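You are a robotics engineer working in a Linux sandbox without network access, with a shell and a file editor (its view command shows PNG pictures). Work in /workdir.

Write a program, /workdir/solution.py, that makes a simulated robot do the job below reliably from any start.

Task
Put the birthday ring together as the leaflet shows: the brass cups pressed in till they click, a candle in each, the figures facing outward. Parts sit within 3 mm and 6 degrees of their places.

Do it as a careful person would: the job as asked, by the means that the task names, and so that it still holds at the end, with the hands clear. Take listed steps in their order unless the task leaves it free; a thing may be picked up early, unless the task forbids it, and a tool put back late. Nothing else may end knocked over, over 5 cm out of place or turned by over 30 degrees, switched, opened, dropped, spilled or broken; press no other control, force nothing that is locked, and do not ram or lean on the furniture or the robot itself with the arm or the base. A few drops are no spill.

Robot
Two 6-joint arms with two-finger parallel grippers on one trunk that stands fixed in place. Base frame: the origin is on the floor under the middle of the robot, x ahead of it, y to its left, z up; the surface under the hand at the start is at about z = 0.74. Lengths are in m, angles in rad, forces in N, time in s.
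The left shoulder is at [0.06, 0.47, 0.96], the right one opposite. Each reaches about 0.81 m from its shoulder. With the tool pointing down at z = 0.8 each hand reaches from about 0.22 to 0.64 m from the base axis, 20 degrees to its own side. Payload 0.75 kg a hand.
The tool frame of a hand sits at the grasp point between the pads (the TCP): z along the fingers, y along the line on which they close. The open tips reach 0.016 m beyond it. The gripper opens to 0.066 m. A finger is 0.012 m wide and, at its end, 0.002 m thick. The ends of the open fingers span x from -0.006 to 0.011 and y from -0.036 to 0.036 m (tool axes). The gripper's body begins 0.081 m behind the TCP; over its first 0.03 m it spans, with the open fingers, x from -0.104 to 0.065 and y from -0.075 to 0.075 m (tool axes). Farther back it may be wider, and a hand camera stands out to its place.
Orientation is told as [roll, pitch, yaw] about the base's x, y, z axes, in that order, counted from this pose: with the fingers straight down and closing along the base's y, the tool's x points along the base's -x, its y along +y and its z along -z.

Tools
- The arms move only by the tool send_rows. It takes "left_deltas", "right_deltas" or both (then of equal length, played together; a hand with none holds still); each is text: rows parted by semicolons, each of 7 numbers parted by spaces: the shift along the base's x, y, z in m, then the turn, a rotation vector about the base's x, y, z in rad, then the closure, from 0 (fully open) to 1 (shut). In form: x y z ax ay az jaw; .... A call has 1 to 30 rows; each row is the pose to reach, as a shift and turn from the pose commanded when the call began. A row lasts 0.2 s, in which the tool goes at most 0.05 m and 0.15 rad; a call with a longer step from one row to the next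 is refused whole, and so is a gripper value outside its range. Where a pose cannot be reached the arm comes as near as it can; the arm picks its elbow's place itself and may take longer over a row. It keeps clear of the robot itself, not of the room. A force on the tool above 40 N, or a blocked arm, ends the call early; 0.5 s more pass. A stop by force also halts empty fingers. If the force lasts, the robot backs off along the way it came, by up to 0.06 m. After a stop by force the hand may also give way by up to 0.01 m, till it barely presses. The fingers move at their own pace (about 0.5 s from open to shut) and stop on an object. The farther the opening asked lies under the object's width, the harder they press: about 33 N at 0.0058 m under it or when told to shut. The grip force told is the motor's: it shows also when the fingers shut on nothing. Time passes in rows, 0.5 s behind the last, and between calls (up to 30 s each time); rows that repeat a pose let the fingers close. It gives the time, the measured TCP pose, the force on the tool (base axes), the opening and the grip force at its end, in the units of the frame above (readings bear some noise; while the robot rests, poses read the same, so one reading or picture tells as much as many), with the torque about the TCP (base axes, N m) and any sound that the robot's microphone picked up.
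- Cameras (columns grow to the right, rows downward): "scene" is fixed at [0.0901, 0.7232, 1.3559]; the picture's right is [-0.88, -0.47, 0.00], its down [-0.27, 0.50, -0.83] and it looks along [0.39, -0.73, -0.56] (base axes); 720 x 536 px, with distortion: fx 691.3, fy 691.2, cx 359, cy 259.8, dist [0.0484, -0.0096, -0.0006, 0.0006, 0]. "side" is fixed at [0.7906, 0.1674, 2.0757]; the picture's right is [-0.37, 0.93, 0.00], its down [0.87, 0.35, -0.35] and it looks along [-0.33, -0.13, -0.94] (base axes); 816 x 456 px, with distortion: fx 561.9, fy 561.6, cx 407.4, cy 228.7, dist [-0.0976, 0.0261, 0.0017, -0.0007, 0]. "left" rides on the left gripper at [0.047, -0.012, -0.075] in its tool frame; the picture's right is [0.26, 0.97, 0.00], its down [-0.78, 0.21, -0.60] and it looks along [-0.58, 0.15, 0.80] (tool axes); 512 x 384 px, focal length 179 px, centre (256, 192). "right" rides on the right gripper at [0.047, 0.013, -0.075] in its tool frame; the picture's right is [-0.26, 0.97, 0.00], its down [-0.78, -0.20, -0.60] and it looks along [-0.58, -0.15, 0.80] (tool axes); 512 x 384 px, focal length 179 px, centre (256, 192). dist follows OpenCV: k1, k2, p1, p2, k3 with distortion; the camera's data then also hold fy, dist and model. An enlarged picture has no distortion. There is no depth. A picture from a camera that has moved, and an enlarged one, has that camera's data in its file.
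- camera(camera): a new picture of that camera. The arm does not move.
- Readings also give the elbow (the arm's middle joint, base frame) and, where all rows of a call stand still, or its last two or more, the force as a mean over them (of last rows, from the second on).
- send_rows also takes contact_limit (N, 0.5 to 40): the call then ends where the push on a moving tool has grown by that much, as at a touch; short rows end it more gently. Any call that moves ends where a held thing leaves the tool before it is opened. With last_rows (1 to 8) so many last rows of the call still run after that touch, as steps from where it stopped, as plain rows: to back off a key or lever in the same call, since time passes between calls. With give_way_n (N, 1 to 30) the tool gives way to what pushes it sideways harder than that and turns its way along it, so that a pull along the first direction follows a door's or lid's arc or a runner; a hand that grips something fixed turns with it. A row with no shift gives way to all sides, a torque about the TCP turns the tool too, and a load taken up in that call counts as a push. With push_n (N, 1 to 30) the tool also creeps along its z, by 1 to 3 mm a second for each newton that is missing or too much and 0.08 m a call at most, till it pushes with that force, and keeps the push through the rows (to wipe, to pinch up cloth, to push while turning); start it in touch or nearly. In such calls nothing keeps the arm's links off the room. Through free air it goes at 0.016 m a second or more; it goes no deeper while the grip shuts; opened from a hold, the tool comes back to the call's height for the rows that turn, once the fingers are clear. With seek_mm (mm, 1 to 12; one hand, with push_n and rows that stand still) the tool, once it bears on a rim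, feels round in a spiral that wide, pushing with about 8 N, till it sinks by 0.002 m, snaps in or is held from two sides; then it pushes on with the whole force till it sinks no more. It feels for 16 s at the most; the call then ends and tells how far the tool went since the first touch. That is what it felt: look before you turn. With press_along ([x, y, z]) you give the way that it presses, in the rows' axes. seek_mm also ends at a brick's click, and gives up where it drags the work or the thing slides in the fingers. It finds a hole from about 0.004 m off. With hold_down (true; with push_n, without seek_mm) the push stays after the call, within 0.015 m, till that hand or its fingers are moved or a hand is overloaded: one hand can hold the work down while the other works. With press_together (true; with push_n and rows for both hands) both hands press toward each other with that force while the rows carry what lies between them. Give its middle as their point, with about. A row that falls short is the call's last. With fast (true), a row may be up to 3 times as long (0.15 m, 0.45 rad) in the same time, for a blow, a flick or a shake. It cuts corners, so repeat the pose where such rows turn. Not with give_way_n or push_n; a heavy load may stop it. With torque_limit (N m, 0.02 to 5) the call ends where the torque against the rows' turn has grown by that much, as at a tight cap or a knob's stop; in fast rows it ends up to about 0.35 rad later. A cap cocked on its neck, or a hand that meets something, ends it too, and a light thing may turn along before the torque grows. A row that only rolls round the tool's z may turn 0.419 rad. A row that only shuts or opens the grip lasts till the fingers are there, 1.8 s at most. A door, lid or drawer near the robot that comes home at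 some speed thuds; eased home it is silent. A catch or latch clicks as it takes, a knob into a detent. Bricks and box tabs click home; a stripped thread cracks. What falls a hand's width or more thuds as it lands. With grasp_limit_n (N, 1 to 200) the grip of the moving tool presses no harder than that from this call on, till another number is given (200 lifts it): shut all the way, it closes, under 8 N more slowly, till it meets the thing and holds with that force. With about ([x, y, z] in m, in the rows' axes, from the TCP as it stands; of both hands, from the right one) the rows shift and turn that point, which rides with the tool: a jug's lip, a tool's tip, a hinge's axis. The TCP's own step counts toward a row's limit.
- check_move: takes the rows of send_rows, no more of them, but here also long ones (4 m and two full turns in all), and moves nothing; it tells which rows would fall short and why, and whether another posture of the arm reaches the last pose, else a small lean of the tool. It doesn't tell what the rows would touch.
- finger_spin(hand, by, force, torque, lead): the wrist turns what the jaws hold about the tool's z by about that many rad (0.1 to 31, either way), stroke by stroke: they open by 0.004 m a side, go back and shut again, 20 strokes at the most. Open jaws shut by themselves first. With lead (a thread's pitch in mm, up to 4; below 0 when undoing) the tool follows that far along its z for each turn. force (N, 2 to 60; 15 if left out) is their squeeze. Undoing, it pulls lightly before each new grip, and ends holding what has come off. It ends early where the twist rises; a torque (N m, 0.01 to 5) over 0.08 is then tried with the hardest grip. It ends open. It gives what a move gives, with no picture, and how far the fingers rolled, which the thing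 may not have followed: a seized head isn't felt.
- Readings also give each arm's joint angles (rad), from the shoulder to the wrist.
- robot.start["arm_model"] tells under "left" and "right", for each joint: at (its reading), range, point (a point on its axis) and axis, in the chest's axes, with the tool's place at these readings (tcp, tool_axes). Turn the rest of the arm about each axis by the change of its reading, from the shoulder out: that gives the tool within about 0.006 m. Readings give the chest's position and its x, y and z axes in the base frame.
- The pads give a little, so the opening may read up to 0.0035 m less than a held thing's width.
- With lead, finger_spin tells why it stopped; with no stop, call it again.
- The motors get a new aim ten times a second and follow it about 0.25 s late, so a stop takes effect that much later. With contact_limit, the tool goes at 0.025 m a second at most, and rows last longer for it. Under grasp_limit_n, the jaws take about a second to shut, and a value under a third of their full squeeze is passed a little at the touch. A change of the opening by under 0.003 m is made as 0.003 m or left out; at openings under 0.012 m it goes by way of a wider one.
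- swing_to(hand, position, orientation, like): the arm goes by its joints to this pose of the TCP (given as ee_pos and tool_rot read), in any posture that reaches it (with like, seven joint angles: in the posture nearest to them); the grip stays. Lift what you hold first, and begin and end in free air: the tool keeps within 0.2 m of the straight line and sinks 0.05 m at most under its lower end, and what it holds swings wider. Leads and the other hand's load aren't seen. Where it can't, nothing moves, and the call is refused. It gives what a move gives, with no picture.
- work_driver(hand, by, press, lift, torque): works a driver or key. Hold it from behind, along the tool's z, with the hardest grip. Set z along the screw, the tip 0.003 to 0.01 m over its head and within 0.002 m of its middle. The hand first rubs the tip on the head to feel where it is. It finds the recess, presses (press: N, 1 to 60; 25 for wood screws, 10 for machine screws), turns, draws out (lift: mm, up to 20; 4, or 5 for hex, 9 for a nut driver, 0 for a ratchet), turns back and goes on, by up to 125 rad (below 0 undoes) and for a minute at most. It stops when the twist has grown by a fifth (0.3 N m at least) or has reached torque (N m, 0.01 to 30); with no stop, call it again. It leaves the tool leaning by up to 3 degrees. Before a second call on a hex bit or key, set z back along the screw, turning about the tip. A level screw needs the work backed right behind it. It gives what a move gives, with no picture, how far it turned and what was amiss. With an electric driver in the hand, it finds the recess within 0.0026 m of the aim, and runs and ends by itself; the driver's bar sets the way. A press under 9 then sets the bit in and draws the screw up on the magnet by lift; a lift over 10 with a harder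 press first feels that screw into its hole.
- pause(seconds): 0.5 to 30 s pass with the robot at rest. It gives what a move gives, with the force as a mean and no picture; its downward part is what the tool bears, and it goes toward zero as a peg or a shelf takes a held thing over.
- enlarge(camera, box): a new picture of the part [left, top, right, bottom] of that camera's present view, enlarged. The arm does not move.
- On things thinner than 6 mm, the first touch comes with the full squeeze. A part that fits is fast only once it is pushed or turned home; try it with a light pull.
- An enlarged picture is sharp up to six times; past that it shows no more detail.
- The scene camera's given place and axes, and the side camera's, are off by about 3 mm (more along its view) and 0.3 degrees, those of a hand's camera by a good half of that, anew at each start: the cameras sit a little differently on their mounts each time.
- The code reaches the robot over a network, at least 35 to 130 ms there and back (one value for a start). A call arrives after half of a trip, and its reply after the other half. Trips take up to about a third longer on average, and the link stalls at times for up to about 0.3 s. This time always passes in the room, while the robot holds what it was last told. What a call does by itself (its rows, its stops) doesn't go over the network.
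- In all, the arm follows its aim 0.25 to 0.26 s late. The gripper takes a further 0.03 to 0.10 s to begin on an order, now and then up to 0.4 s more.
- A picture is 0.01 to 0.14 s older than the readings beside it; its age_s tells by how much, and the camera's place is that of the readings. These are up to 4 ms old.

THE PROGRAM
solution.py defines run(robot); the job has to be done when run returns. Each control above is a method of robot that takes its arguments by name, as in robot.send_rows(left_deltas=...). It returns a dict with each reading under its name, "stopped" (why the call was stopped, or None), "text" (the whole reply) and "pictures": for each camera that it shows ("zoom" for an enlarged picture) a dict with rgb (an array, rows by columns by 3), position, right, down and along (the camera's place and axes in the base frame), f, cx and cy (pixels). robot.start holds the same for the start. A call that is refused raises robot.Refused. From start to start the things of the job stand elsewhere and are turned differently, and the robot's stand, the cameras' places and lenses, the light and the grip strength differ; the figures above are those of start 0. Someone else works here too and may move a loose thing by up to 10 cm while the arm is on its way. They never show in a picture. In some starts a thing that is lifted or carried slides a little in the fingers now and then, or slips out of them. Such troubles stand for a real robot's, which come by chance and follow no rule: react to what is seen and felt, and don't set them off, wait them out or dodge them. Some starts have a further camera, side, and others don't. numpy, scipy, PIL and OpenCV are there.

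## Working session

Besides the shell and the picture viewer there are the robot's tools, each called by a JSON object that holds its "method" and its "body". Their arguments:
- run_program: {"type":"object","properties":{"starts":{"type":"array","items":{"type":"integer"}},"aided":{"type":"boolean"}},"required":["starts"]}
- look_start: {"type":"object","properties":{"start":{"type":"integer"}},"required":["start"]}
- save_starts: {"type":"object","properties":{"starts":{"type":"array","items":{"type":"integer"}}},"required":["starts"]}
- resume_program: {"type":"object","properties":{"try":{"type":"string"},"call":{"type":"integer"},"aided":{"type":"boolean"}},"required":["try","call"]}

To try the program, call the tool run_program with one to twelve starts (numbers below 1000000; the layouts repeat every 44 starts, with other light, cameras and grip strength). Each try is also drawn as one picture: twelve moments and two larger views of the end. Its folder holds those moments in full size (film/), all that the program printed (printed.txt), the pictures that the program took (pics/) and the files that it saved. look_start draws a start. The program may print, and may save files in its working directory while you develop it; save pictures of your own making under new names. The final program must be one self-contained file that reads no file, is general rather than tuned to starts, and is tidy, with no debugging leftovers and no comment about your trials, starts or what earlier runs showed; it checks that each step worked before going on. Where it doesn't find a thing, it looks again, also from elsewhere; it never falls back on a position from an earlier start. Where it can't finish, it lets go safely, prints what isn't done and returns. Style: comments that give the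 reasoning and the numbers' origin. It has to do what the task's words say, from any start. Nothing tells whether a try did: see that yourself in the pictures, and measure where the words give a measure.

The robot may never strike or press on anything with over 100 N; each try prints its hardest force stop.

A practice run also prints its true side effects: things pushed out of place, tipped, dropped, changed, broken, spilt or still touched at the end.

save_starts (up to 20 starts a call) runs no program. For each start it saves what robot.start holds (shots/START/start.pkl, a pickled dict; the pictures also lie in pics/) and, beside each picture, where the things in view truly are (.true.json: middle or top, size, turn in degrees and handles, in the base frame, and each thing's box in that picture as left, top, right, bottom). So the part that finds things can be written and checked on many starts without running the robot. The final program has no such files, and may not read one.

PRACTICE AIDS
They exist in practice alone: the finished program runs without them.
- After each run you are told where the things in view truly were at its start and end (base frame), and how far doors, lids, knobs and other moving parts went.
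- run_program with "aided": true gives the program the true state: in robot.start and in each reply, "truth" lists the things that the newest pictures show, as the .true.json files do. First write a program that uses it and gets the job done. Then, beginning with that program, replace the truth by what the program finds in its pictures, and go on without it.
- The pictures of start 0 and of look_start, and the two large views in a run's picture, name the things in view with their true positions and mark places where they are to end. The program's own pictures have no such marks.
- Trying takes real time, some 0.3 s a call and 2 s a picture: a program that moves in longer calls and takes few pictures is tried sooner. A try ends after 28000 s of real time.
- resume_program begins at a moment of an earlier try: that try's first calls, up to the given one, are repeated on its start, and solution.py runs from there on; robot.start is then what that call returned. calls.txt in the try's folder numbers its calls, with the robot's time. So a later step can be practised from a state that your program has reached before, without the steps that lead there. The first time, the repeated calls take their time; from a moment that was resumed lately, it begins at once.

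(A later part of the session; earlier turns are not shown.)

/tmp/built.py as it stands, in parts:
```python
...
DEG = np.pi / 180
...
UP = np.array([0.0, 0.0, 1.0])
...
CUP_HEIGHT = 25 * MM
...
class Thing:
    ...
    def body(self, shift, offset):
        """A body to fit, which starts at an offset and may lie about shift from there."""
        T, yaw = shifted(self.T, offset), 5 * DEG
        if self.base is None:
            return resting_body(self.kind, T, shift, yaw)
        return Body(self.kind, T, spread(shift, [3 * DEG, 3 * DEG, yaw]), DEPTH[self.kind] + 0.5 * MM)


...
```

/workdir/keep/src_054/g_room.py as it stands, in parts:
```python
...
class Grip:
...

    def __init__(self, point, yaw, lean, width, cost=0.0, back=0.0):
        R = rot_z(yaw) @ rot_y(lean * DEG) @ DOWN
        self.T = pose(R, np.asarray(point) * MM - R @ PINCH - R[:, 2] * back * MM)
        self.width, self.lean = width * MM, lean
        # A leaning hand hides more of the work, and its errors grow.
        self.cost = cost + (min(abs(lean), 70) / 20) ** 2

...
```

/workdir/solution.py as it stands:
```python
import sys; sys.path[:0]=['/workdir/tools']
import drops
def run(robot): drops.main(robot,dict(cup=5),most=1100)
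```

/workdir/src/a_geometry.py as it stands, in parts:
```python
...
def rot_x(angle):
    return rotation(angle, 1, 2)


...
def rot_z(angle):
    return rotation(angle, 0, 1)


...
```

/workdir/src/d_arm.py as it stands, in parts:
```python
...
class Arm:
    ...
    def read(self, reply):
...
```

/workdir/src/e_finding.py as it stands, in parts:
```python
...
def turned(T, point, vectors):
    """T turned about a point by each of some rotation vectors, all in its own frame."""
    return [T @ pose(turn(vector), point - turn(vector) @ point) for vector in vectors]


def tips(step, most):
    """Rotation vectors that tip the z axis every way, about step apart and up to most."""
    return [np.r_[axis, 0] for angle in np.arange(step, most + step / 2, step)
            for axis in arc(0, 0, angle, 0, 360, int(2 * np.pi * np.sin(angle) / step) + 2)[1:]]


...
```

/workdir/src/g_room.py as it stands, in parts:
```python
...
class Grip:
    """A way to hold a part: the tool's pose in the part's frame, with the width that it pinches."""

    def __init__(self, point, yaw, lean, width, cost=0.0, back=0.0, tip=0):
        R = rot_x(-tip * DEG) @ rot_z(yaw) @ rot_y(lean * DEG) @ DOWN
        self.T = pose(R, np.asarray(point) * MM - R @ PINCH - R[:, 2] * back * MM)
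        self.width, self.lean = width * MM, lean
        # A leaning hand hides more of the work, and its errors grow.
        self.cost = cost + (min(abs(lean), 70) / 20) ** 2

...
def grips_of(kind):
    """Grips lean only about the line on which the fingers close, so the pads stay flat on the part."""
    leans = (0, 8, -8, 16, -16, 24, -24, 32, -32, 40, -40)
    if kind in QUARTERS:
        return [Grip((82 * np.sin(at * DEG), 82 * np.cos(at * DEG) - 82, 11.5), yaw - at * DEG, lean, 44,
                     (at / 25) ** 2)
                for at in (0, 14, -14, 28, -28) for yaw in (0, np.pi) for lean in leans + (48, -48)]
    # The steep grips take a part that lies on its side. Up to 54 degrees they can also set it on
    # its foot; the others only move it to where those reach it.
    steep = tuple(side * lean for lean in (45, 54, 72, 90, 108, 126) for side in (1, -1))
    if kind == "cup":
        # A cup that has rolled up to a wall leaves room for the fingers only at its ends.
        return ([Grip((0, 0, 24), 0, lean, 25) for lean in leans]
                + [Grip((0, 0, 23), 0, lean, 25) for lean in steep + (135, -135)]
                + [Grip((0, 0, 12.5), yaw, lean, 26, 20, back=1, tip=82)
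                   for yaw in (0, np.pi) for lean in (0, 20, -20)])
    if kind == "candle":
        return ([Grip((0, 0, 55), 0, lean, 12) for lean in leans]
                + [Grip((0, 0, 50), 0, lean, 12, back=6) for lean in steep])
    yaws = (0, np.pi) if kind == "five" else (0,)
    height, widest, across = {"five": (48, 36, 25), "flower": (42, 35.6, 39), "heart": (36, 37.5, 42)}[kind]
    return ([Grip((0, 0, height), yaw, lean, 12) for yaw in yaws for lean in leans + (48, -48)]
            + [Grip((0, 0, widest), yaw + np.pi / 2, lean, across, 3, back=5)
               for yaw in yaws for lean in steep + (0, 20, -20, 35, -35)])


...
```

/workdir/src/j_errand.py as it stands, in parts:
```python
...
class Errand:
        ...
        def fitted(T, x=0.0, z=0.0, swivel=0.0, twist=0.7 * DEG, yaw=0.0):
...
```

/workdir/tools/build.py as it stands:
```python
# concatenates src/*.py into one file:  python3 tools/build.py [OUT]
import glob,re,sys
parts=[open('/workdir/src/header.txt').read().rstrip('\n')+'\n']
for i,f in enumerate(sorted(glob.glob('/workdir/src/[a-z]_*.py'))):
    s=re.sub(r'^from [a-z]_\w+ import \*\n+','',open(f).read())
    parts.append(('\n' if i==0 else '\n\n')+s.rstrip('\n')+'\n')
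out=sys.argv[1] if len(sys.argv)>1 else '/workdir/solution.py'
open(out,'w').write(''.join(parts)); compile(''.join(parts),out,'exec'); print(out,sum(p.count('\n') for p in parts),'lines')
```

```bash
cd /workdir && cat src/h_world.py; cat tools/stub.sh; cat tools/dev.py | head -120
```

```text
from g_room import *


# ---------------------------------------------------------------- what the robot knows

# Where the right hand looks in a survey (the left one mirrors it): the point on the table, and the
# tool's yaw, lean and direction of lean in degrees. The postures differ in every joint, which the
# calibration needs, and they show each part of the table from several sides.
SURVEY = [(0.27, -0.22, 0, 0, 0), (0.45, -0.30, -90, 0, 0), (0.47, -0.20, 20, 10, 30),
          (0.66, -0.32, 0, 25, 0), (0.48, -0.14, 90, 10, 0), (0.50, 0.14, 150, 35, 60),
          (0.30, 0.10, 30, 25, 80), (0.42, 0.02, -60, 20, 70), (0.74, -0.05, 10, 50, 20)]
PARK = (0.29, -0.45, 1.08)         # in front of the arm's own shoulder, over everything
# How far the calibrated camera may still lie from its true pose.
CAMERA_SPREAD = spread([1.5 * MM, 1.5 * MM, 2 * MM], 0.3 * DEG)


# The share of a part's outline that has to fit. Parts that are there score 0.7 to 1 in a close
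# picture, and a bare spot or a part that lies some millimetres off scores under 0.5.
FITS = 0.55
APART = 20 * MM                    # quarters that are seen this far from their joint have left it


class Missing(Trouble):
    """A part is not where it was thought to be."""

    def __init__(self, thing, text="is not where it was"):
        super().__init__(f"the {thing} {text}")
        self.thing = thing


class Stuck(Trouble):
    """There is no way on with what is known of the table."""


class Thing:
    """One of the ring's parts. In a quarter's hole, it goes along with that quarter, its base."""

    def __init__(self, kind, T):
        self.kind, self.local, self.base = kind, T, None
        self.seated = self.clicked = False

    def __str__(self):
        return self.kind + " quarter" * (self.kind in QUARTERS)

    @property
    def T(self):
        return self.local if self.base is None else self.base.T @ self.local

    @T.setter
    def T(self, T):
        self.local = T if self.base is None else inverse(self.base.T) @ T

    def put(self, T, base=None):
        self.base, self.T = base, T

    def body(self, shift, offset):
        """A body to fit, which starts at an offset and may lie about shift from there."""
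        # What is seen of a quarter may leave its place along its arc open; joined, it rarely turns.
        T, yaw = shifted(self.T, offset), shift / 0.2 if self.seated and self.kind in QUARTERS else 5 * DEG
        if self.base is None:
            return resting_body(self.kind, T, shift, yaw)
        return Body(self.kind, T, spread(shift, [3 * DEG, 3 * DEG, yaw]), DEPTH[self.kind] + 0.5 * MM)


def outline_of(kind, T):
    return apply(T, corners(kind))


def narrowing(reach):
    """Search distances in pixels for a fit that may start this far off."""
    return [r for r in (reach, reach / 2, reach / 4) if r > 4] + [4, 3]


class World:
    """The arms and what they have seen, with moves that keep clear of all of it."""

    def __init__(self, robot):
        self.arms = [Arm(robot, name) for name in ("right", "left")]
        self.things, self.working = [], None
        self.table = self.first_table = self.fixed = None
        self.tours = 0

    def of_kind(self, *kinds):
        return [thing for thing in self.things if thing.kind in kinds]

    @property
    def ring(self):
        return [quarter for quarter in self.of_kind(*QUARTERS) if quarter.seated]

    def known(self, *without):
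        return [(thing.kind, thing.T) for thing in self.things if thing not in without]

    def room(self, *without):
        return Room(np.vstack([columns(*part) for part in self.known(*without)]), self.fixed)

    def parking(self, arm):
        return pose(DOWN, np.array(PARK) * [1, arm.side, 1])

    def tour(self):
        """Pictures of the whole table from 0.29 m above it; each tour turns the cameras anew."""
        self.use(None)
        spin = rot_z((0, 45, -45)[self.tours % 3] * DEG)
        self.tours += 1
        views = []
        for arm in self.arms:
            arm.jaw = 0.0
            for x, y, yaw, lean, toward in SURVEY:
                R = tool_axes(yaw * DEG * arm.side, lean * DEG, toward * DEG * arm.side)
                place = np.array([x, y * arm.side, TABLE]) + R[:, 2] * 0.29 / R[2, 2] - R[:, 0] * 0.025
                arm.follow(evenly(arm.q, np.clip(arm.joints(pose(R @ spin, place)), LOWEST, HIGHEST)))
                views.append(arm.wide_view())
            arm.follow(evenly(arm.q, arm.joints(self.parking(arm))))
        return views

    def begin(self):
        """Calibrate the arms on the quarters, and find everything."""
        for arm in self.arms:
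            arm.swing(arm.joints(self.parking(arm)))
        for _ in range(3):
            views = self.tour()
            if calibrate(self.arms, views):
                return self.survey(views)
        raise Trouble("the four quarters were not all found")

    def survey(self, views=()):
        """Find the ring and all loose parts afresh, and map what else stands on the table."""
        views = list(views) or self.tour()
        for looks_left in (1, 0):
            self.things = [thing for thing in self.things if thing.seated]
            self.spot_ring(views)
            for kind in QUARTERS + FIGURES + ("cup", "candle"):
                if wanted := COUNTS[kind] - len(self.of_kind(kind)):
                    self.things += [Thing(kind, T) for T in self.sought(views, kind, wanted, AREA, 0.4)]
            if len(self.things) == sum(COUNTS.values()) or not looks_left:
                break
            views += self.tour()
        self.table = Table(views, self.known())
        self.first_table, self.fixed = self.first_table or self.table, fixed_room(self.table)

    def sought(self, views, kind, wanted, area, least, *lost):
        """The likeliest poses at which some views show parts of a kind that are not known.

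        Other brass things look much like a cup on its side. So a part counts as less likely where
        it does not stand upright, or where something foreign stood at first.
        """
        def belief(body, colour_score):
            upright = body.T[2, 2] > 0.9
            foreign = first and not first.room_at(body.T[:2, 3]) and not (upright and kind == "candle")
            return body.score * colour_score * (1 if upright else 0.6) * (0.5 if foreign else 1)

        known, first = self.known(*lost), self.first_table
        found = [(belief(*item), item[0]) for item in find(views, kind, wanted, area, known, bool(first))]
        taken, poses, middle = [T for other, T in known if other == kind], [], CORES[kind].mean(0)
        for chance, body in sorted(found, key=lambda item: -item[0]):
            if body.score > least and chance > 0.27 and all(
                    norm(apply(T, middle) - apply(body.T, middle)) > 15 * MM for T in taken + poses):
                poses.append(body.T)
        return poses[:wanted]

    def spot(self, thing, views, area):
        """Note where some views show a loose part, if they show it."""
        found = self.sought(views, thing.kind, 1, area, FITS, thing)
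        if found:
            thing.put(found[0])
        return bool(found)

    def spot_ring(self, views, area=AREA):
        """Note where some views show the joined quarters, if they do. From afar one of them may be
        fitted a centimetre along its arc, so all move as the middlemost does, unless they lie apart."""
        ring = self.ring
        seen = {quarter: T for quarter in ring for T in self.sought(views, quarter.kind, 1, area, FITS, *ring)}
        if not seen:
            return False
        moves = [T @ inverse(quarter.T) for quarter, T in seen.items()]
        places = np.array([quarter.T[:3, 3] for quarter in ring])
        move = min(moves, key=lambda a: sum(norm(apply(a, places) - apply(b, places)).sum() for b in moves))
        for quarter in ring:
            quarter.T = move @ quarter.T
            if norm(seen.get(quarter, quarter.T)[:2, 3] - quarter.T[:2, 3]) > APART:
                quarter.T = seen[quarter]
        return len(seen) >= min(len(ring), 3)

    def viewpoints(self, point, aside, distance):
        """Clear poses from which a camera sees a point at this distance, by an angle aside from
        the fingers' direction: the arm, the pose and the direction of sight for each."""
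        room, found = self.room(), []
        for arm in self.arms:
            hand, away = hand_points(arm, OPEN), point - arm.shoulder
            sight = unit(np.array([-np.sin(aside), -arm.eye[1, 3] / 0.1, np.cos(aside)]))
            for yaw in np.arange(0, 360, 30) * DEG:
                for lean in np.array([0, 20, 40]) * DEG:
                    R = tool_axes(yaw, lean, np.arctan2(away[1], away[0]))
                    T = pose(R, point - R @ (sight * distance + arm.eye[:3, 3]))
                    points = apply(T, hand)
                    if (arm.reaches(T, 0.05) and points[:, 2].min() > TABLE + 0.03
                            and room.clearance(points) >= MARGINS[-1]):
                        found.append((arm, T, R @ sight))
        return found

    def go_and_look(self, arm, T):
        self.use(arm)
        arm.jaw = 0.0
        self.travel(arm, T)

    def look_from(self, point, distance):
        """Bring a camera to this distance from a point, each time from as different a side as can
        be, six times at the most. Yields the arm."""
        options, sights = self.viewpoints(point, 14 * DEG, distance), []

        def worth(option):
            arm, T, sight = option
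            effort = 0.04 * norm(arm.joints(T) - arm.q) + 0.1 * (arm is not self.working)
            return (norm(sight - sights).min() if sights else -0.5 * norm(sight + UP)) - effort

        for _ in range(min(len(options), 6)):
            arm, T, sight = max(options, key=worth)
            sights.append(sight)
            self.go_and_look(arm, T)
            yield arm

    def look_round(self, centre):
        return (arm.wide_view() for arm in self.look_from(np.r_[centre[:2], TABLE], 0.27))

    def see_ring(self):
        """Measure the quarters against each other, in one enlarged picture of each from over their middle."""
        ring = self.ring
        arm = next(self.look_from(np.mean([quarter.T[:3, 3] for quarter in ring], 0), 0.27), None)
        if arm is None:
            raise Stuck("no camera can be brought over the ring")
        first, *more = (arm.close_view(outline_of(quarter.kind, quarter.T), 6 * MM) for quarter in ring)
        self.measure(first, ring, more=more)

    def close_looks(self, point, outline):
        """Close pictures of a point: from where the hand is, if it is near, and from two more sides."""
        if self.working and norm(self.working.T[:3, 3] - point) < 0.1:
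            yield self.working.close_view(outline, 0.025)
        for _, arm in zip(range(2), self.look_from(point, 0.18)):
            yield arm.close_view(outline, 0.025)

    def find_again(self, thing):
        """Search for a part round where it was last, and then everywhere. If it is one of the
        joined quarters, the others will have moved with it."""
        joined = thing.seated = thing in self.ring
        centre, views = np.mean([part.T[:2, 3] for part in (self.ring if joined else [thing])], 0), []
        area = (np.maximum(centre - 0.2, AREA[0]), np.minimum(centre + 0.2, AREA[1]))
        for view in self.look_round(centre):
            views.append(view)
            if len(views) % 3 == 0 and (self.spot_ring(views, area) if joined else self.spot(thing, views, area)):
                return
        self.survey()

    def read_five(self, five):
        """Tell the five's front from its back, which only a picture of its face can."""
        middle = apply(five.T, [0, 0, 40 * MM])
        options = self.viewpoints(middle, 40 * DEG, 0.19) + self.viewpoints(middle, 20 * DEG, 0.17)
        options.sort(key=lambda option: -abs(option[2] @ five.T[:3, 1]) - 0.1 * (option[0] is self.working))
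        lead = 0
        for arm, T, _ in options[:12:3]:
            self.go_and_look(arm, T)
            view = arm.close_view(outline_of("five", five.T))
            ways = [resting_body("five", five.T @ pose(rot_z(angle)), 3 * MM, 5 * DEG) for angle in (0, np.pi)]
            for body in ways:
                fit([view], [body], None, self.known(five), narrowing(5 * MM * view.f / 0.18))
            if max(body.score for body in ways) > FITS:
                lead += ways[0].matched - ways[1].matched
            if abs(lead) > 0.12 * ways[0].count:
                five.T = five.T @ pose(rot_z(np.pi * (lead < 0)))
                return
        raise Missing(five, "cannot be read")

    def use(self, arm):
        """Only one arm is over the table at a time."""
        if self.working not in (None, arm):
            self.travel(self.working, self.parking(self.working))
        self.working = arm
        if arm is not None:
            # The robot may have reset the arm's aim unasked, and rows would carry that error along.
            arm.swing(arm.aim)

    def route(self, arm, goal, held, grip):
        """Up, across and down to a pose, as low as leaves room: what slips out should not fall far."""
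        room, start = self.room(held), arm.T
        points = hand_points(arm, max(arm.width, OPEN * (1 - arm.jaw)))
        if held is not None:
            points = np.vstack([points, apply(grip, part_points(held.kind))])
        for rise in (0, 0.01, 0.02, 0.035, 0.05, 0.07, 0.09, 0.12, 0.16, 0.22):
            level = min(start[2, 3], goal[2, 3]) + rise
            up, down = ([arm.joints(T)] + arm.upward(T, level - T[2, 3]) * int(level > T[2, 3])
                        for T in (start, goal))
            across = evenly(up[-1], down[-1])
            checked = np.linspace(up[-1], down[-1], 3 * len(across) + 1)
            swept = apply(np.array([arm.tool(q) for q in checked]), points)
            if swept[..., 2].min() > TABLE + 10 * MM and room.clearance(swept).min() >= 12 * MM:
                break
        return up[1:] + across + down[-2::-1]

    def travel(self, arm, goal, held=None, grip=None):
        for _ in range(4):
            if arm.follow(self.route(arm, goal, held, grip)):
                return
            # Only with the elbow stretched can its friction alone have stopped the move.
            if arm.q[2] > EASY_ELBOW or "force" not in arm.stop:
                break
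        raise Stuck(f"the {arm.name} arm was stopped on its way: {arm.stop}")

    def measure(self, view, things, slack=4 * MM, held=None, more=()):
        """Fit things to a picture, and to more from the same place, and note where they are. The poses
        returned are those at which the arm, by its own calibration, will meet them; its errors so drop out."""
        arm, views = view.arm, [view, *more]
        cups = [cup for cup in self.of_kind("cup") if cup.seated and cup.base in things and cup not in things]
        others = self.known(*things, *cups, held and held[0]) + ([(held[0].kind, arm.T @ held[1])] if held else [])
        # A fit finds a small part from 4 mm off, so where it fails it starts anew from all round.
        starts = [(np.zeros(3), slack), (np.zeros(3), 2.5 * slack)]
        starts += [(np.r_[offset, 0] * MM, slack) for radius, count in ((5, 7), (10, 13))
                   for offset in arc(0, 0, radius, 0, 360, count)[1:]]
        results = []
        for offset, shift in starts:
            bodies = [thing.body(shift, offset) for thing in things]
            for thing, body in zip(things, bodies):
                body.cups = [cup.local for cup in cups if cup.base is thing]
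            fit(views, bodies, CAMERA_SPREAD, others, narrowing(shift * view.f / view.depth(things[0].T[:3, 3])))
            results.append((min(bodies, key=lambda body: body.score), bodies, arm.tool(view.q) @ inverse(view.tool)))
            for each in views:
                each.place()
            if results[-1][0].score > FITS + 0.15 or not results[-1][0].count:
                break
        worst, bodies, own = max(results, key=lambda result: result[0].score)
        if worst.score < FITS:
            raise Missing(things[bodies.index(worst)])
        if things[0] in self.ring:
            # Joined quarters move together.
            shift = bodies[0].T[:3, 3] - things[0].T[:3, 3]
            for quarter in self.ring:
                quarter.T = shifted(quarter.T, shift)
        for thing, body in zip(things, bodies):
            thing.T = body.T
        return [own @ body.T for body in bodies]
#!/bin/bash
# stub.sh [RUN CALL [MOST_CALLS]] : dev harness as solution.py
if [ -n "$1" ]; then a=", '/workdir/runs/$1/j$2.pkl', $2"; fi
if [ -n "$3" ]; then a="$a, $3"; fi
printf "import sys; sys.path[:0]=['/workdir/tools']\nimport dev\ndef run(robot): dev.main(robot$a)\n" > /workdir/solution.py
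# dev harness: logs and overlays round the real modules
import sys,pickle,os,time,traceback; sys.path[:0]=['/workdir/src','/workdir/tools']
import k_job, j_errand, h_world, i_plan, d_arm, c_vision
from k_job import *
from dbg import overlay
np.set_printoptions(precision=1,suppress=True,linewidth=200)
F=open('log.txt','a'); ROBOT=[None]; N=[0]; JOB=[None]
def log(*a): print(*a,file=F,flush=True)
def mm(v): return np.array(v)*1000
class Spy:
    USUAL=('time','left_','right_','chest','stops so far','right joints allow','left joints allow')
    def __init__(s,r): s.r=r; s.n=0; s.t=0
    seen=[]; tcp=[np.zeros(3)]
    def truth(s,r):
        t=r.get('truth') or []
        if isinstance(t,dict): t=t.get('things',[])
        tcp=s.tcp=[np.array(r[h+'_ee_pos']) for h in('left','right') if h+'_ee_pos' in r] or s.tcp
        for x in t:
            c=np.array(x['centre']); n=x['name']
            if any(n==m and norm(c-d)<0.006 for m,d in s.seen): continue
            job=JOB[0]; e=job and job.errand
            if e and e.held is not None and min(norm(c-p) for p in tcp)<0.08: continue
            s.seen.append((n,c))
            if job and job.world.table is not None:
                near=min([norm(apply(th.T,CORES[th.kind].mean(0))[:2]-c[:2]) for th in job.world.things if th.kind in n.split() or (th.kind in QUARTERS and 'quarter' in n)],default=1)
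                if near>0.015: log('MOVED',s.n,n,c.round(3).tolist(),'tilt',x.get('tilt'),'from belief %.0f mm'%(near*1000))
    def __getattr__(s,k):
        f=getattr(s.r,k)
        if not callable(f) or k=='Refused': return f
        def g(**kw):
            if s.n>=s.most: raise Enough()
            r=f(**kw); s.n+=1; s.t=r.get('time',s.t)
            s.truth(r)
            if k not in('camera','enlarge'):
                for l in r['text'].split('\n'):
                    if not l.startswith(s.USUAL): log('    >>',s.n,k,l[:200])
            return r
        return g
def shot(view,items,tag=''):
    N[0]+=1; cv2.imwrite(f'o{N[0]:03d}{tag}.jpg',overlay(view,items)[...,::-1]); return N[0]
def save(job,name):
    w=job.world; r=w.arms[0].robot; fx=w.fixed; w.fixed=None; rs=[a.reply for a in w.arms]; e=job.errand; job.errand=None
    for a in w.arms: a.robot=None; a.reply=None
    pickle.dump(job,open(name,'wb')); w.fixed=fx; job.errand=e
    for a,x in zip(w.arms,rs): a.robot=r; a.reply=x
def restore(robot,path):
    job=pickle.load(open(path,'rb')); w=job.world; w.fixed=fixed_room(w.table); w.first_table=getattr(w,'first_table',w.table)
    for a in w.arms: a.robot=robot; a.read(robot.start)
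    return job
def wrap_(cls,name,before=None,after=None):
    f=getattr(cls,name)
    def g(self,*a,**k):
        c=before(self,*a,**k) if before else None
        r=f(self,*a,**k)
        if after: after(self,r,c,*a,**k)
        return r
    setattr(cls,name,g)
LAST=[None]
def fit_(views,bodies,*a,**k):
    if LAST[0]==(id(views[0]),ROBOT[0].n,tuple(b.kind for b in bodies)):
        H=c_vision.fit(views,bodies,*a,**k); sc=min(b.score for b in bodies)
        if sc>LAST[1]+.05: LAST[1]=sc; log('     refit',f'o{shot(views[0],bodies,bodies[-1].kind)}',*[f'{b.kind} {b.score:.2f}/{b.count} {mm(difference(b.T,T))}' for b,T in zip(bodies,LAST[2])])
        return H
    T0=[b.T.copy() for b in bodies]; v=views[0]
    rec=pickle.dumps(dict(raw=cv2.imencode('.jpg',v.raw,[1,96])[1],hidden=cv2.imencode('.png',v.hidden)[1],T=v.T,f=v.f,centre=v.centre,white=v.arm.white,bodies=bodies,args=a,tool=v.tool,arm=v.arm.name))
    H=c_vision.fit(views,bodies,*a,**k)
    LAST[:]=[(id(v),ROBOT[0].n,tuple(b.kind for b in bodies)) if bodies[0].kind!='five' or a[0] is not None or not a[1] else None,min(b.score for b in bodies),T0]
    n=shot(views[0],bodies,bodies[-1].kind); open(f'v{n:03d}.pkl','wb').write(rec)
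    log('   fit',f'o{n}',*[f'{b.kind} {b.score:.2f}/{b.count} {mm(difference(b.T,T))}' for b,T in zip(bodies,T0)]); return H
h_world.fit=j_errand.fit=k_job.fit=fit_
def things(w): return '; '.join(f"{t.kind} {t.T[0,3]:.3f},{t.T[1,3]:.3f}"+(f" y{yaw_of(t.T)/DEG:.0f}" if t.kind not in('cup','candle') else '')+(' LYING' if t.T[2,2]<.9 else '') for t in w.things if not t.seated)
_find=h_world.find
def find_(views,kind,*a,**k):
    r=_find(views,kind,*a,**k); log('   find',kind,len(views),*[f"[{c*100:.0f} {b.score*100:.0f} {b.T[0,3]:.3f},{b.T[1,3]:.3f},{b.T[2,3]:.3f} t{lean_of(b.T)/DEG:.0f}]" for b,c in sorted(r,key=lambda x:-x[1]*x[0].score)[:a[0]+2]]); return r
h_world.find=find_
def step0(job,place):
    n=ROBOT[0].n; save(job,f'j{n}.pkl'); log(f'STEP call {n} t {ROBOT[0].t:.0f}',place,'ring',mm(job.ring[:2,3]),round(yaw_of(job.ring)/DEG))
wrap_(Job,'step',step0)
wrap_(World,'survey',None,lambda w,*a:log('SURVEY',things(w)))
wrap_(World,'find_again',lambda w,t:log('FIND AGAIN',t,'call',ROBOT[0].n))
wrap_(Errand,'approach',lambda e:log('  pick',e.kind,e.arm.name,'lean',e.grip.lean,'w',mm(e.grip.width),'final',e.move.final,'SKEW %.0f'%(e.move.skew/DEG)*bool(e.move.skew),mm(e.move.start[:2,3]),'->',mm(e.move.end[:2,3]),'elbow %.2f %.2f'%tuple(e.arm.joints(T@e.grip.T)[2] for T in (e.move.start,e.move.end)),'LYING'*int(e.move.start[2,2]<.9)),lambda e,r,c:r or log('  replan'))
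wrap_(Errand,'pick',None,lambda e,r,c:log('  picked w',mm(e.arm.width).round(1),'held off',mm(difference(e.held,inverse(e.grip.T)))))
def dip1(a,r,c,T,p,span=0,height=0): d=difference(a.T@pose(None,p),T@pose(None,p)); log('   dip',ROBOT[0].n-c,'calls',mm(d),'F',a.reply[a.name+'_ft_force'])
wrap_(Arm,'dip',lambda *a,**k:ROBOT[0].n,dip1)
wrap_(Arm,'sink',lambda a,d:(ROBOT[0].n,a.T),lambda a,r,c,d:log('   sink',ROBOT[0].n-c[0],'calls, to seat',round((d-.004)*1000,1),'went',mm(difference(a.T,c[1])),'F',a.reply[a.name+'_ft_force']))
wrap_(Arm,'press',lambda a,p,f:a.T@pose(None,p),lambda a,r,c,p,f:log('   press',f,'clicked',a.clicked,mm(difference(a.T@pose(None,p),c))))
wrap_(Errand,'give_up',lambda e:log('GIVE UP holds',e.holds(),'w',mm(e.arm.width)))
wrap_(Place,'misfit',None,lambda p,r,c,*a:log('  misfit',p,'%.1f mm %.1f deg'%(r[0]*1000,r[1]/DEG)))
wrap_(Job,'look_over',lambda j:(save(j,f'j{ROBOT[0].n}.pkl'),log('LOOK OVER call',ROBOT[0].n)))
P=open('plays.txt','a')
def play1(a,r,c,aims): print(ROBOT[0].n,a.name[0],sys._getframe(2).f_code.co_name,len(aims),'q',mm(a.q).round().astype(int),'aim-q',mm(a.aim-a.q).round().astype(int),'tcp',mm(a.T[:3,3]),'F',a.reply[a.name+'_ft_force'],'w',mm(a.width),file=P,flush=True)
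wrap_(Arm,'play',None,play1)
wrap_(Arm,'dip',lambda a,T,p,span=0,height=0:print('DIP to q',mm(a.joints(T)).round().astype(int),'tcp',mm(T[:3,3]),file=P))
def swing1(a,r,c,q):
    if c[1] and np.abs(a.q-c[0]).max()>0.021: log('   DRIFT',ROBOT[0].n,a.name,mm(a.q-c[0]))
wrap_(Arm,'swing',lambda a,q:(a.q,q is a.aim),swing1)
import builtins
def print_(*a): log('PRINT',*a); None
k_job.print=print_
class Enough(BaseException): pass
def main(robot,resume=None,call=0,most=10**6):
    robot=ROBOT[0]=Spy(robot); robot.n=call; robot.most=call+most; t0=time.process_time()
    job=JOB[0]=restore(robot,resume) if resume else Job(robot)
    try:
        if not resume: job.prepare()
        job.build()
    except Trouble as t: print_('GIVING UP '+str(t))
    except Enough: return
    except Exception: log(traceback.format_exc()); print('CRASH')
    job.withdraw()
    save(job,'end.pkl'); log('END',robot.n,'t',robot.t,'cpu',round(time.process_time()-t0),[str(p) for p in job.undone()]); print('undone',len(job.undone()))
# ring squareness
from t_round import errs
def ring1(w,r,c): log('  RING call',ROBOT[0].n,errs([q.T for k in QUARTERS for q in w.of_kind(k)]))
wrap_(World,'see_ring',None,ring1)
def grasp1(e,r,c): e.gr=e.arm.T
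wrap_(Errand,'grasp',None,grasp1)
wrap_(Errand,'draw',lambda e,s:log('  DRAW',e.kind,mm(s)),None)
wrap_(Errand,'open_up',lambda e,*a:log('   let go, moved since grasp',mm(difference(e.arm.T,e.gr))) if hasattr(e,'gr') and norm(e.arm.T[:3,3]-e.gr[:3,3])<.015 else None)
wrap_(Job,'square',lambda j:j.places[3].filled and (save(j,f'j{ROBOT[0].n}.pkl'),log('SQUARE call',ROBOT[0].n)))
```

```bash
cd /workdir && grep -n "tips" src/*.py | grep -v fingertips; python3 - <<'E'
import re
p='src/g_room.py'; s=open(p).read()
s=s.replace('''        # A cup that has rolled up to a wall leaves room for the fingers only at its ends.
        return ([Grip((0, 0, 24), 0, lean, 25) for lean in leans]
                + [Grip((0, 0, 23), 0, lean, 25) for lean in steep + (135, -135)]
                + [Grip((0, 0, 12.5), yaw, lean, 26, 20, back=1, tip=82)
                   for yaw in (0, np.pi) for lean in (0, 20, -20)])
''','''        return ([Grip((0, 0, 24), 0, lean, 25) for lean in leans]
                + [Grip((0, 0, 23), 0, lean, 25) for lean in steep + (135, -135)])
''')
s=s.replace("cost=0.0, back=0.0, tip=0):\n        R = rot_x(-tip * DEG) @ rot_z(yaw)","cost=0.0, back=0.0):\n        R = rot_z(yaw)")
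open(p,'w').write(s)
E
grep -n "rot_x" src/*.py; awk 'length>120{print FILENAME": "FNR": "length}' src/*.py; cat tools/drops.py; cat tools/sum.sh
```

```text
src/b_shapes.py:164:    tips = {"cup": (0, 80, 180), "candle": (0, 90)}.get(kind, (0,) if kind in QUARTERS else (0, 97, -97))
src/b_shapes.py:165:    poses = [pose(rot_x(tip * DEG)) for tip in tips]
src/e_finding.py:101:def tips(step, most):
src/e_finding.py:110:    vectors = tips(30 * DEG, 150 * DEG) if kind == "cup" else np.vstack([np.eye(3), -np.eye(3)]) * angle
src/e_finding.py:180:        fit([view], [tips], reaches=(24, 12, 6, 3))
src/e_finding.py:181:        shifts.append((tips.matched, -tips.T[:3, 3]))
src/j_errand.py:113:                bodies += [fitted(T, twist=3 * DEG) for T in turned(body.T, UP * CUP_HEIGHT, tips(8 * DEG, 32 * DEG))]
src/a_geometry.py:39:def rot_x(angle):
src/b_shapes.py:165:    poses = [pose(rot_x(tip * DEG)) for tip in tips]
src/d_arm.py:94:        self.q = self.angles(pose(rot_z(yaw) @ rot_y(pitch) @ rot_x(roll) @ DOWN,
# drop tests: opens the fingers on purpose while carrying, then lets the program recover; keeps the search's views
import sys,pickle; sys.path[:0]=['/workdir/tools']
import dev
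from dev import *
def pack(views): return [(v.arm.name,v.q,v.width,v.f,v.centre,cv2.imencode('.png',v.raw)[1]) for v in views]
def unpack(job,keep):
    views=[]
    for name,q,width,f,c,png in keep:
        a=job.world.arms[name=='left']; a.q,a.width=q,width
        views.append(HandView(a,dict(right=[1,0,0],down=[0,1,0],along=[0,0,1],position=[0,0,0],f=f,cx=c[0]+.5,cy=c[1]+.5,rgb=cv2.imdecode(png,1))))
    return views
def main(robot,plan,resume=None,call=0,most=10**6,seed=0,spread=.035,setbacks=4):
    """plan: kind -> how many drops (one a place)"""
    rng=np.random.default_rng(seed+int(abs(robot.start['right_ee_pos'][1])*1e4)); plan=dict(plan); dropped={}; TR=[[]]; cur=[None]
    old=Spy.truth
    def truth(s,r):
        t=r.get('truth') or []; t=t.get('things',[]) if isinstance(t,dict) else t
        if t: TR[0]=TR[0][-200:]+[(s.n,x) for x in t]
    Spy.truth=truth
    def step(job,place):
        cur[0]=place
        for p,n in list(dropped.items()):
            if n is None: continue
            if p.filled: log('DROP OK',p,'setbacks',job.setbacks-n); dropped[p]=None
            elif job.setbacks-n>setbacks: log('DROP FAIL',p); dropped[p]=None; raise Enough()
        if not any(plan.values()) and all(n is None for n in dropped.values()): raise Enough()
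    wrap_(Job,'step',step); k_job.SETBACKS=999
    Job.square=lambda job:None
    carry=Errand.carry
    def carry_(e,T):
        p=cur[0]; job=JOB[0]
        if e.move.final and p.kind==e.kind and plan.get(e.kind,0)>0 and p not in dropped and p.quarter:
            plan[e.kind]-=1; dropped[p]=job.setbacks; a=e.arm; room=e.world.room(e.thing)
            load=np.vstack([hand_points(a,a.width+.008),apply(e.held,part_points(e.kind))])
            for _ in range(200):
                U=shifted(e.move.end,np.r_[rng.normal(0,spread/2,2),DEPTH[e.kind]+rng.uniform(.012,.04)])@inverse(e.held); v=np.r_[unit(rng.normal(0,1,2))*.03,0]
                if all(a.reaches(shifted(U,v*k)) and room.clearance(apply(shifted(U,v*k),load))>=.005 for k in (-1,0,1)): break
            e.world.travel(a,shifted(U,-v),e.thing,e.held); a.jaw=1-(a.width+.010)/OPEN; a.glide(shifted(U,v),.02)
            log('DROP',e.kind,'call',ROBOT[0].n,'at',mm((U@e.held)[:3,3])); e.check()
        return carry(e,T)
    Errand.carry=carry_
    def spot0(w,thing,views,area):
        n=ROBOT[0].n; save(JOB[0],f's{n}.pkl'); word='quarter' if thing.kind in QUARTERS else 'cup' if thing.kind=='cup' else 'birthday candle' if thing.kind=='candle' else thing.kind
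        ts={tuple(x['centre']):x for m,x in TR[0] if m>n-4*len(views) and word in x['name']}
        others=[apply(t.T,CORES[t.kind].mean(0)) for t in w.things if t is not thing and t.kind==thing.kind]
        ts=[x for c,x in ts.items() if min([norm(o[:2]-c[:2]) for o in others]+[1])>.009]
        pickle.dump((pack(views),w.things.index(thing),area,ts),open(f'sv{n}.pkl','wb'))
        log('   truth',*[(x['centre'],x.get('tilt'),x['yaw']) for x in ts][:4])
    wrap_(World,'spot',spot0,lambda w,r,c,t,*a:log('   spot',r,mm(apply(t.T,CORES[t.kind].mean(0))),'tilt %.0f'%(lean_of(t.T)/DEG)))
    dev.main(robot,resume,call,most)
#!/bin/bash
# sum.sh NNN : troubles of a batch
for d in /workdir/runs/$1_start*; do echo "== $(basename $d) $(grep END $d/log.txt | cut -c1-150) dips $(grep -c '   dip' $d/log.txt)"; grep -E 'PRINT|>>.*(stopped|out of reach|thud|left the tool)|Traceback|Error|MOVED|DRIFT' $d/log.txt | sed 's/PRINT Looking again, since//' | cut -c1-130 | uniq -c | head -${2:-12}; done
```

```bash
cd /workdir && sed -n 110,182p src/b_shapes.py; cat src/i_plan.py
```

```text
FINGER = np.array([(-72, -18, 17, 12, 27), (-58, -24, 20, 7.7, 28), (-50, -25, 29.5, 6.6, 25),
                   (-42, -22, 23.5, 5.2, 23), (-34, -17.5, 18.5, 4.1, 23), (0, -7.7, 12.7, 1.1, 7.1),
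                   (16, -1, 7.3, 0.1, 1)])
OPEN = 66 * MM


def finger_solids(width, sections=FINGER):
    solids = []
    for side in (1, -1):
        rings = []
        for z, x0, x1, *across in sections:
            y0, y1 = sorted(side * (width / 2 / MM + y) for y in across)
            rings.append([(x0, y0, z), (x1, y0, z), (x1, y1, z), (x0, y1, z)])
        solids.append(Solid(rings, "dark"))
    return solids


SOLIDS = {colour: quarter_solids(colour) for colour in ("blue", "green", "yellow", "red")}
SOLIDS.update(cup=[lathe(CUP, "brass")], candle=[lathe(CANDLE, "wax")],
              five=[plate(FIVE_OUTLINE, "purple"), lathe(PEG, "wood")],
              flower=[plate(flower_outline(), "orange"), lathe(PEG, "wood")],
              heart=[plate(heart_outline(), "pink"), lathe(PEG, "wood")],
              fingertips=finger_solids(OPEN, FINGER[-3:]))
QUARTERS = ("blue", "green", "yellow", "red")
FIGURES = ("five", "flower", "heart")
DEPTH.update(dict.fromkeys(QUARTERS, RING_HEIGHT))


def points_within(outline, spacing):
    """A grid of points (mm) that lie well inside an outline."""
    contour = np.asarray(outline, np.float32)
    steps = np.arange(-30, 31) * float(spacing)
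    return np.array([(u, v) for u in steps for v in steps
                     if cv2.pointPolygonTest(contour, (u, v), True) > 1.5])


def core_points(kind):
    """Points inside the coloured body of a part."""
    if kind in QUARTERS:
        return np.insert(points_within(quarter_outline(0), 8), 2, 10, axis=1) * MM
    if kind == "candle":
        return np.outer(np.arange(15, 68, 4), UP) * MM
    if kind == "cup":
        section = points_within(CUP + [(-r, z) for r, z in CUP[::-1]], 4)
        return np.vstack([np.insert(section, axis, 0, axis=1) for axis in (0, 1)]) * MM
    return np.insert(points_within(SOLIDS[kind][0].rings[0][:, ::2] / MM, 5), 1, 0, axis=1) * MM


def corners(kind):
    return np.vstack([solid.rings.reshape(-1, 3) for solid in SOLIDS[kind]])


def resting_poses(kind):
    """The ways in which a part can rest on the table, upright first."""
    tips = {"cup": (0, 80, 180), "candle": (0, 90)}.get(kind, (0,) if kind in QUARTERS else (0, 97, -97))
    poses = [pose(rot_x(tip * DEG)) for tip in tips]
    poses = [shifted(T, UP * (TABLE - apply(T, corners(kind))[:, 2].min())) for T in poses]
    if kind == "candle":
        poses[0][2, 3] += 5 * MM   # in its rack a candle stands on 5 mm of wood
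    return poses


def raised_poses(kind):
    """The ways in which a part can rest on a quarter, or in its seat there."""
    poses = [shifted(T, UP * RING_HEIGHT) for T in resting_poses(kind)]
    if kind in QUARTERS:
        return poses
    seat = RING_HEIGHT - DEPTH[kind] + (CUP_HEIGHT - DEPTH["cup"]) * (kind == "candle")
    return poses[kind == "candle":] + [flat(0, 0, z=TABLE + seat)]


COUNTS = dict.fromkeys(QUARTERS + FIGURES, 1) | {"cup": 5, "candle": 5}
CORES = {kind: core_points(kind) for kind in COUNTS}
from h_world import *


# ---------------------------------------------------------------- planning

# What the leaflet shows in each quarter's two holes: first the one near its knob.
LEAFLET = {"blue": ("cup", "flower"), "green": ("cup", "cup"), "yellow": ("five", "cup"),
           "red": ("cup", "heart")}
MOVE_COST = 6.0                    # of one more pick and place, on the scale of the grips' costs


def quarter_places(ring):
    return [ring @ pose(rot_z(i * np.pi / 2)) @ pose(None, (0, RING_RADIUS, 0)) for i in range(4)]


def seat_in(hole, kind):
    """The pose of a cup or figure in a quarter's hole; a figure's front faces outward."""
    return pose(rot_z(np.pi + (22.5 if hole else -22.5) * DEG), HOLES[hole] - UP * DEPTH[kind])


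def gap_between(a, b):
    """The least distance between two sets of upright cylinders, or between each of several a and b."""
    gaps = norm(a[..., :, None, :2] - b[:, :2]) - a[..., :, None, 2] - b[:, 2]
    return gaps.min((-1, -2), initial=1.0)


class Stand:
    """A pose at which a part rests, with what each grip costs each arm there."""

    def __init__(self, world, kind, T, room, extra=0.0, skew=0.0):
        self.kind, self.T, self.skew = kind, T, skew
        costs, self.poses = zip(*(grip_costs(arm, kind, T, room, skew) for arm in world.arms))
        self.costs = np.array(costs) + np.array([grip.cost for grip in GRIPS[kind]]) / 2 + extra

    def to(self, other):
        return (self.costs + other.costs).min()


def picking_stands(world, thing, room):
    """The stands of a loose part. One that is hard to get at can be taken askew and set down nearer:
    each degree of skew brings a leaning hand's wrist up to 3 mm closer to its shoulder."""
    straight = Stand(world, thing.kind, thing.T, room)
    extras = {skew: MOVE_COST * (0.7 + (skew / 20) ** 2) for skew in (7, -7, 14, -14, 25, -25)}
    return [straight] + [Stand(world, thing.kind, thing.T, room, extra, skew * DEG)
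                         for skew, extra in extras.items() if straight.costs.min() > extra + 2]


def pressing_room(room):
    """To press, the soft arm aims up to 5 cm lower still, and that too has to clear the deck."""
    return Room(base=room, deck=DECK[1] + 0.05)


def pressing_stand(world, T, room):
    """What it costs to press on a cup in each of its grips' poses; a leaning wrist gives way."""
    return Stand(world, "cup", T, room, np.array([(grip.lean / 8) ** 2 for grip in GRIPS["cup"]]))


class Move:
    """The best single pick and place between two stands."""

    def __init__(self, world, start, end, final):
        i, j = np.unravel_index((start.costs + end.costs).argmin(), start.costs.shape)
        self.arm, self.grip, self.final = world.arms[i], GRIPS[start.kind][j], final
        self.start, self.end, self.skew = start.poses[i][j], end.poses[i][j], start.skew


def spare_places(world, thing, keep_out):
    """Poses on bare table, well apart from all else, at which a part can be put down for a while."""
    kind = thing.kind
    rests = resting_poses(kind)
    rests = rests[:1] if thing.T[2, 2] > 0.9 else [T for T in rests if T[2, 2] > -0.9]
    others = np.vstack([columns(*part) for part in world.known(thing)] + [keep_out] * (keep_out is not None))
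    cells = world.table.cells[::5, ::5].reshape(-1, 2)
    reach = np.array([norm(cells - arm.shoulder[:2]) for arm in world.arms])
    keep = (reach.min(0) < 0.6) & (world.table.room_at(cells) > 25 * MM) & (cells[:, 0] > DECK[0] + 0.05)
    cells, reach = cells[keep], reach[:, keep]
    places = []
    for rest in rests:
        is_round = kind in ("cup", "candle") and rest[2, 2] > 0.9
        if kind == "candle" and is_round:
            continue               # a candle is too slender to be left standing on the table
        for yaw in [0] if is_round else np.arange(0, 360, 45) * DEG:
            T = pose(rot_z(yaw)) @ rest
            shape = columns(kind, T)[::3 if kind in QUARTERS or T[2, 2] < 0.9 else 1]
            shapes = shape + np.pad(cells, ((0, 0), (0, 2)))[:, None]
            gap = np.minimum(gap_between(shapes, others),
                             (world.table.room_at(shapes[..., :2]) - shape[:, 2]).min(1))
            # Room to work in counts most, then being near the part and in reach of both arms.
            cost = ((0.025 / np.maximum(gap, 1e-6)) ** 2 + 2 * norm(cells - thing.T[:2, 3])
                    + 10 * np.maximum(reach - 0.54, 0).sum(0))
            cost[gap < 12 * MM] = np.inf
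            for _ in range(10 if is_round else 3):
                if np.isfinite(cost.min(initial=np.inf)):
                    best = cells[cost.argmin()]
                    places.append(shifted(T, np.r_[best, 0]))
                    cost[norm(cells - best) < 0.07] = np.inf
    return places


def plan_move(world, thing, goal, keep_out=None, tight=False):
    """The first move on the cheapest way to the goal, or None. With a cylinder to keep out of, the
    move is to a spare place outside it. In a tight pick the fingers may brush the part's neighbours."""
    aside = keep_out is not None
    room = world.room(thing)
    starts = picking_stands(world, thing, room.tightened() if tight else room)
    end = Stand(world, thing.kind, goal, room)

    def last(stand):
        # A cup that was taken lying may sit askew in the fingers. The table forgives that; a hole does not.
        return np.inf if thing.kind == "cup" and lean_of(stand.T) > 10 * DEG else stand.to(end)

    direct = np.inf if aside else last(starts[0])
    if direct < 2 * MOVE_COST:
        return Move(world, starts[0], end, True)
    stands = [Stand(world, thing.kind, T, room) for T in spare_places(world, thing, keep_out)]
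    # A part set aside has only to be out of the way, so a goal that is blocked now does not count.
    left = np.array([min(last(stand), 50 if aside else np.inf) for stand in stands])
    between = np.array([[a.to(b) for b in stands] for a in stands]) + MOVE_COST
    for _ in range(2 if stands else 0):
        left = np.minimum(left, (between + left).min(1))
    total = np.array([[start.to(stand) for stand in stands] for start in starts]) + MOVE_COST + left
    if total.min(initial=np.inf) < direct:
        i, j = np.unravel_index(total.argmin(), total.shape)
        return Move(world, starts[i], stands[j], False)
    return Move(world, starts[0], end, True) if np.isfinite(direct) else None


def in_the_way(world, ring):
    """The loose parts that lie where the ring, or a quarter that comes before them, is to go."""
    places = [columns(kind, T)[::2] for kind, T in zip(QUARTERS, quarter_places(ring))]
    joined = len(world.ring)
    blocking = []
    for thing in world.things:
        shape = columns(thing.kind, thing.T)
        if thing.kind in QUARTERS:
            gaps = [gap_between(shape[::2], place) for place in places[joined:QUARTERS.index(thing.kind)]]
        else:
            gaps = norm(shape[:, :2] - ring[:2, 3]) - shape[:, 2] - 104 * MM
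        if not thing.seated and min(gaps, default=1.0) < 12 * MM:
            blocking.append(thing)
    return blocking


def plan_ring(world):
    """Where to build the ring: on bare table, in easy reach, with few parts to clear away first."""
    cells = world.table.cells[::4, ::4].reshape(-1, 2)
    cells = cells[(world.table.room_at(cells) > 0.118) & (cells[:, 0] > DECK[0] + 0.13)]
    # Cups, candles and figures are set best with the hand upright, which it is to 0.55 m out.
    far = np.array([norm(cells - arm.shoulder[:2]) + RING_RADIUS for arm in world.arms])
    candles = np.mean([thing.T[:3, 3] for thing in world.of_kind("candle")], 0)
    nearer = np.argmin([norm(candles - arm.shoulder) for arm in world.arms])
    effort = (np.maximum(far[nearer] - 0.55, 0) / 0.03) ** 2 + (np.maximum(far[1 - nearer] - 0.62, 0) / 0.04) ** 2
    rough = []
    for i in np.argsort(effort)[:120]:
        for yaw in np.arange(0, 360, 30) * DEG:
            ring = flat(*cells[i], yaw)
            rough.append((effort[i] + MOVE_COST * len(in_the_way(world, ring)), ring))
    rough.sort(key=lambda item: item[0])
    chosen = []
    for cost, ring in rough:
        if len(chosen) < 24 and all(norm(difference(ring, other) * [30, 30, 0, 0, 0, 2]) > 1 for _, other in chosen):
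            chosen.append((cost, ring))
    starts = {thing: Stand(world, thing.kind, thing.T, world.room(thing))
              for thing in world.of_kind(*QUARTERS, *FIGURES)}
    room = pressing_room(world.fixed)

    def exact(cost, ring):
        places = dict(zip(QUARTERS, quarter_places(ring)))
        for kind, held in LEAFLET.items():
            for hole in np.flatnonzero(np.array(held) == "cup"):
                cost += min(pressing_stand(world, places[kind] @ seat_in(hole, "cup"), room).costs.min(), 20)
        for thing, start in starts.items():
            goal = places.get(thing.kind)
            for kind, held in LEAFLET.items():
                if thing.kind in held:
                    goal = places[kind] @ seat_in(held.index(thing.kind), thing.kind)
            end = Stand(world, thing.kind, goal, world.fixed)
            cost += min(start.to(end), min(start.costs.min(), 20) + end.costs.min() + 1.5 * MOVE_COST)
        return cost

    return min(chosen, key=lambda item: exact(*item))[1] if chosen else None
```

```bash
cd /workdir && sed -i 's/^def tips(step, most):/def tiltings(step, most):/; s/vectors = tips(30/vectors = tiltings(30/' src/e_finding.py && python3 - <<'E'
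p='src/j_errand.py'; s=open(p).read()
s=s.replace('''                bodies += [fitted(T, twist=3 * DEG) for T in turned(body.T, UP * CUP_HEIGHT, tips(8 * DEG, 32 * DEG))]
''','''                tilted = turned(body.T, UP * CUP_HEIGHT, tiltings(8 * DEG, 32 * DEG))
                bodies += [fitted(T, twist=3 * DEG) for T in tilted]
''')
open(p,'w').write(s)
E
awk 'length>120{print FILENAME": "FNR": "length}' src/*.py; grep -n "[^a-z_]tips(" tools/*.py src/*.py; python3 tools/build.py /tmp/w/built.py && python3 -c "import ast;ast.parse(open('/tmp/w/built.py').read())" && tools/stub.sh && cat solution.py
```

```text
/tmp/w/built.py 2669 lines
import sys; sys.path[:0]=['/workdir/tools']
import dev
def run(robot): dev.main(robot)
```

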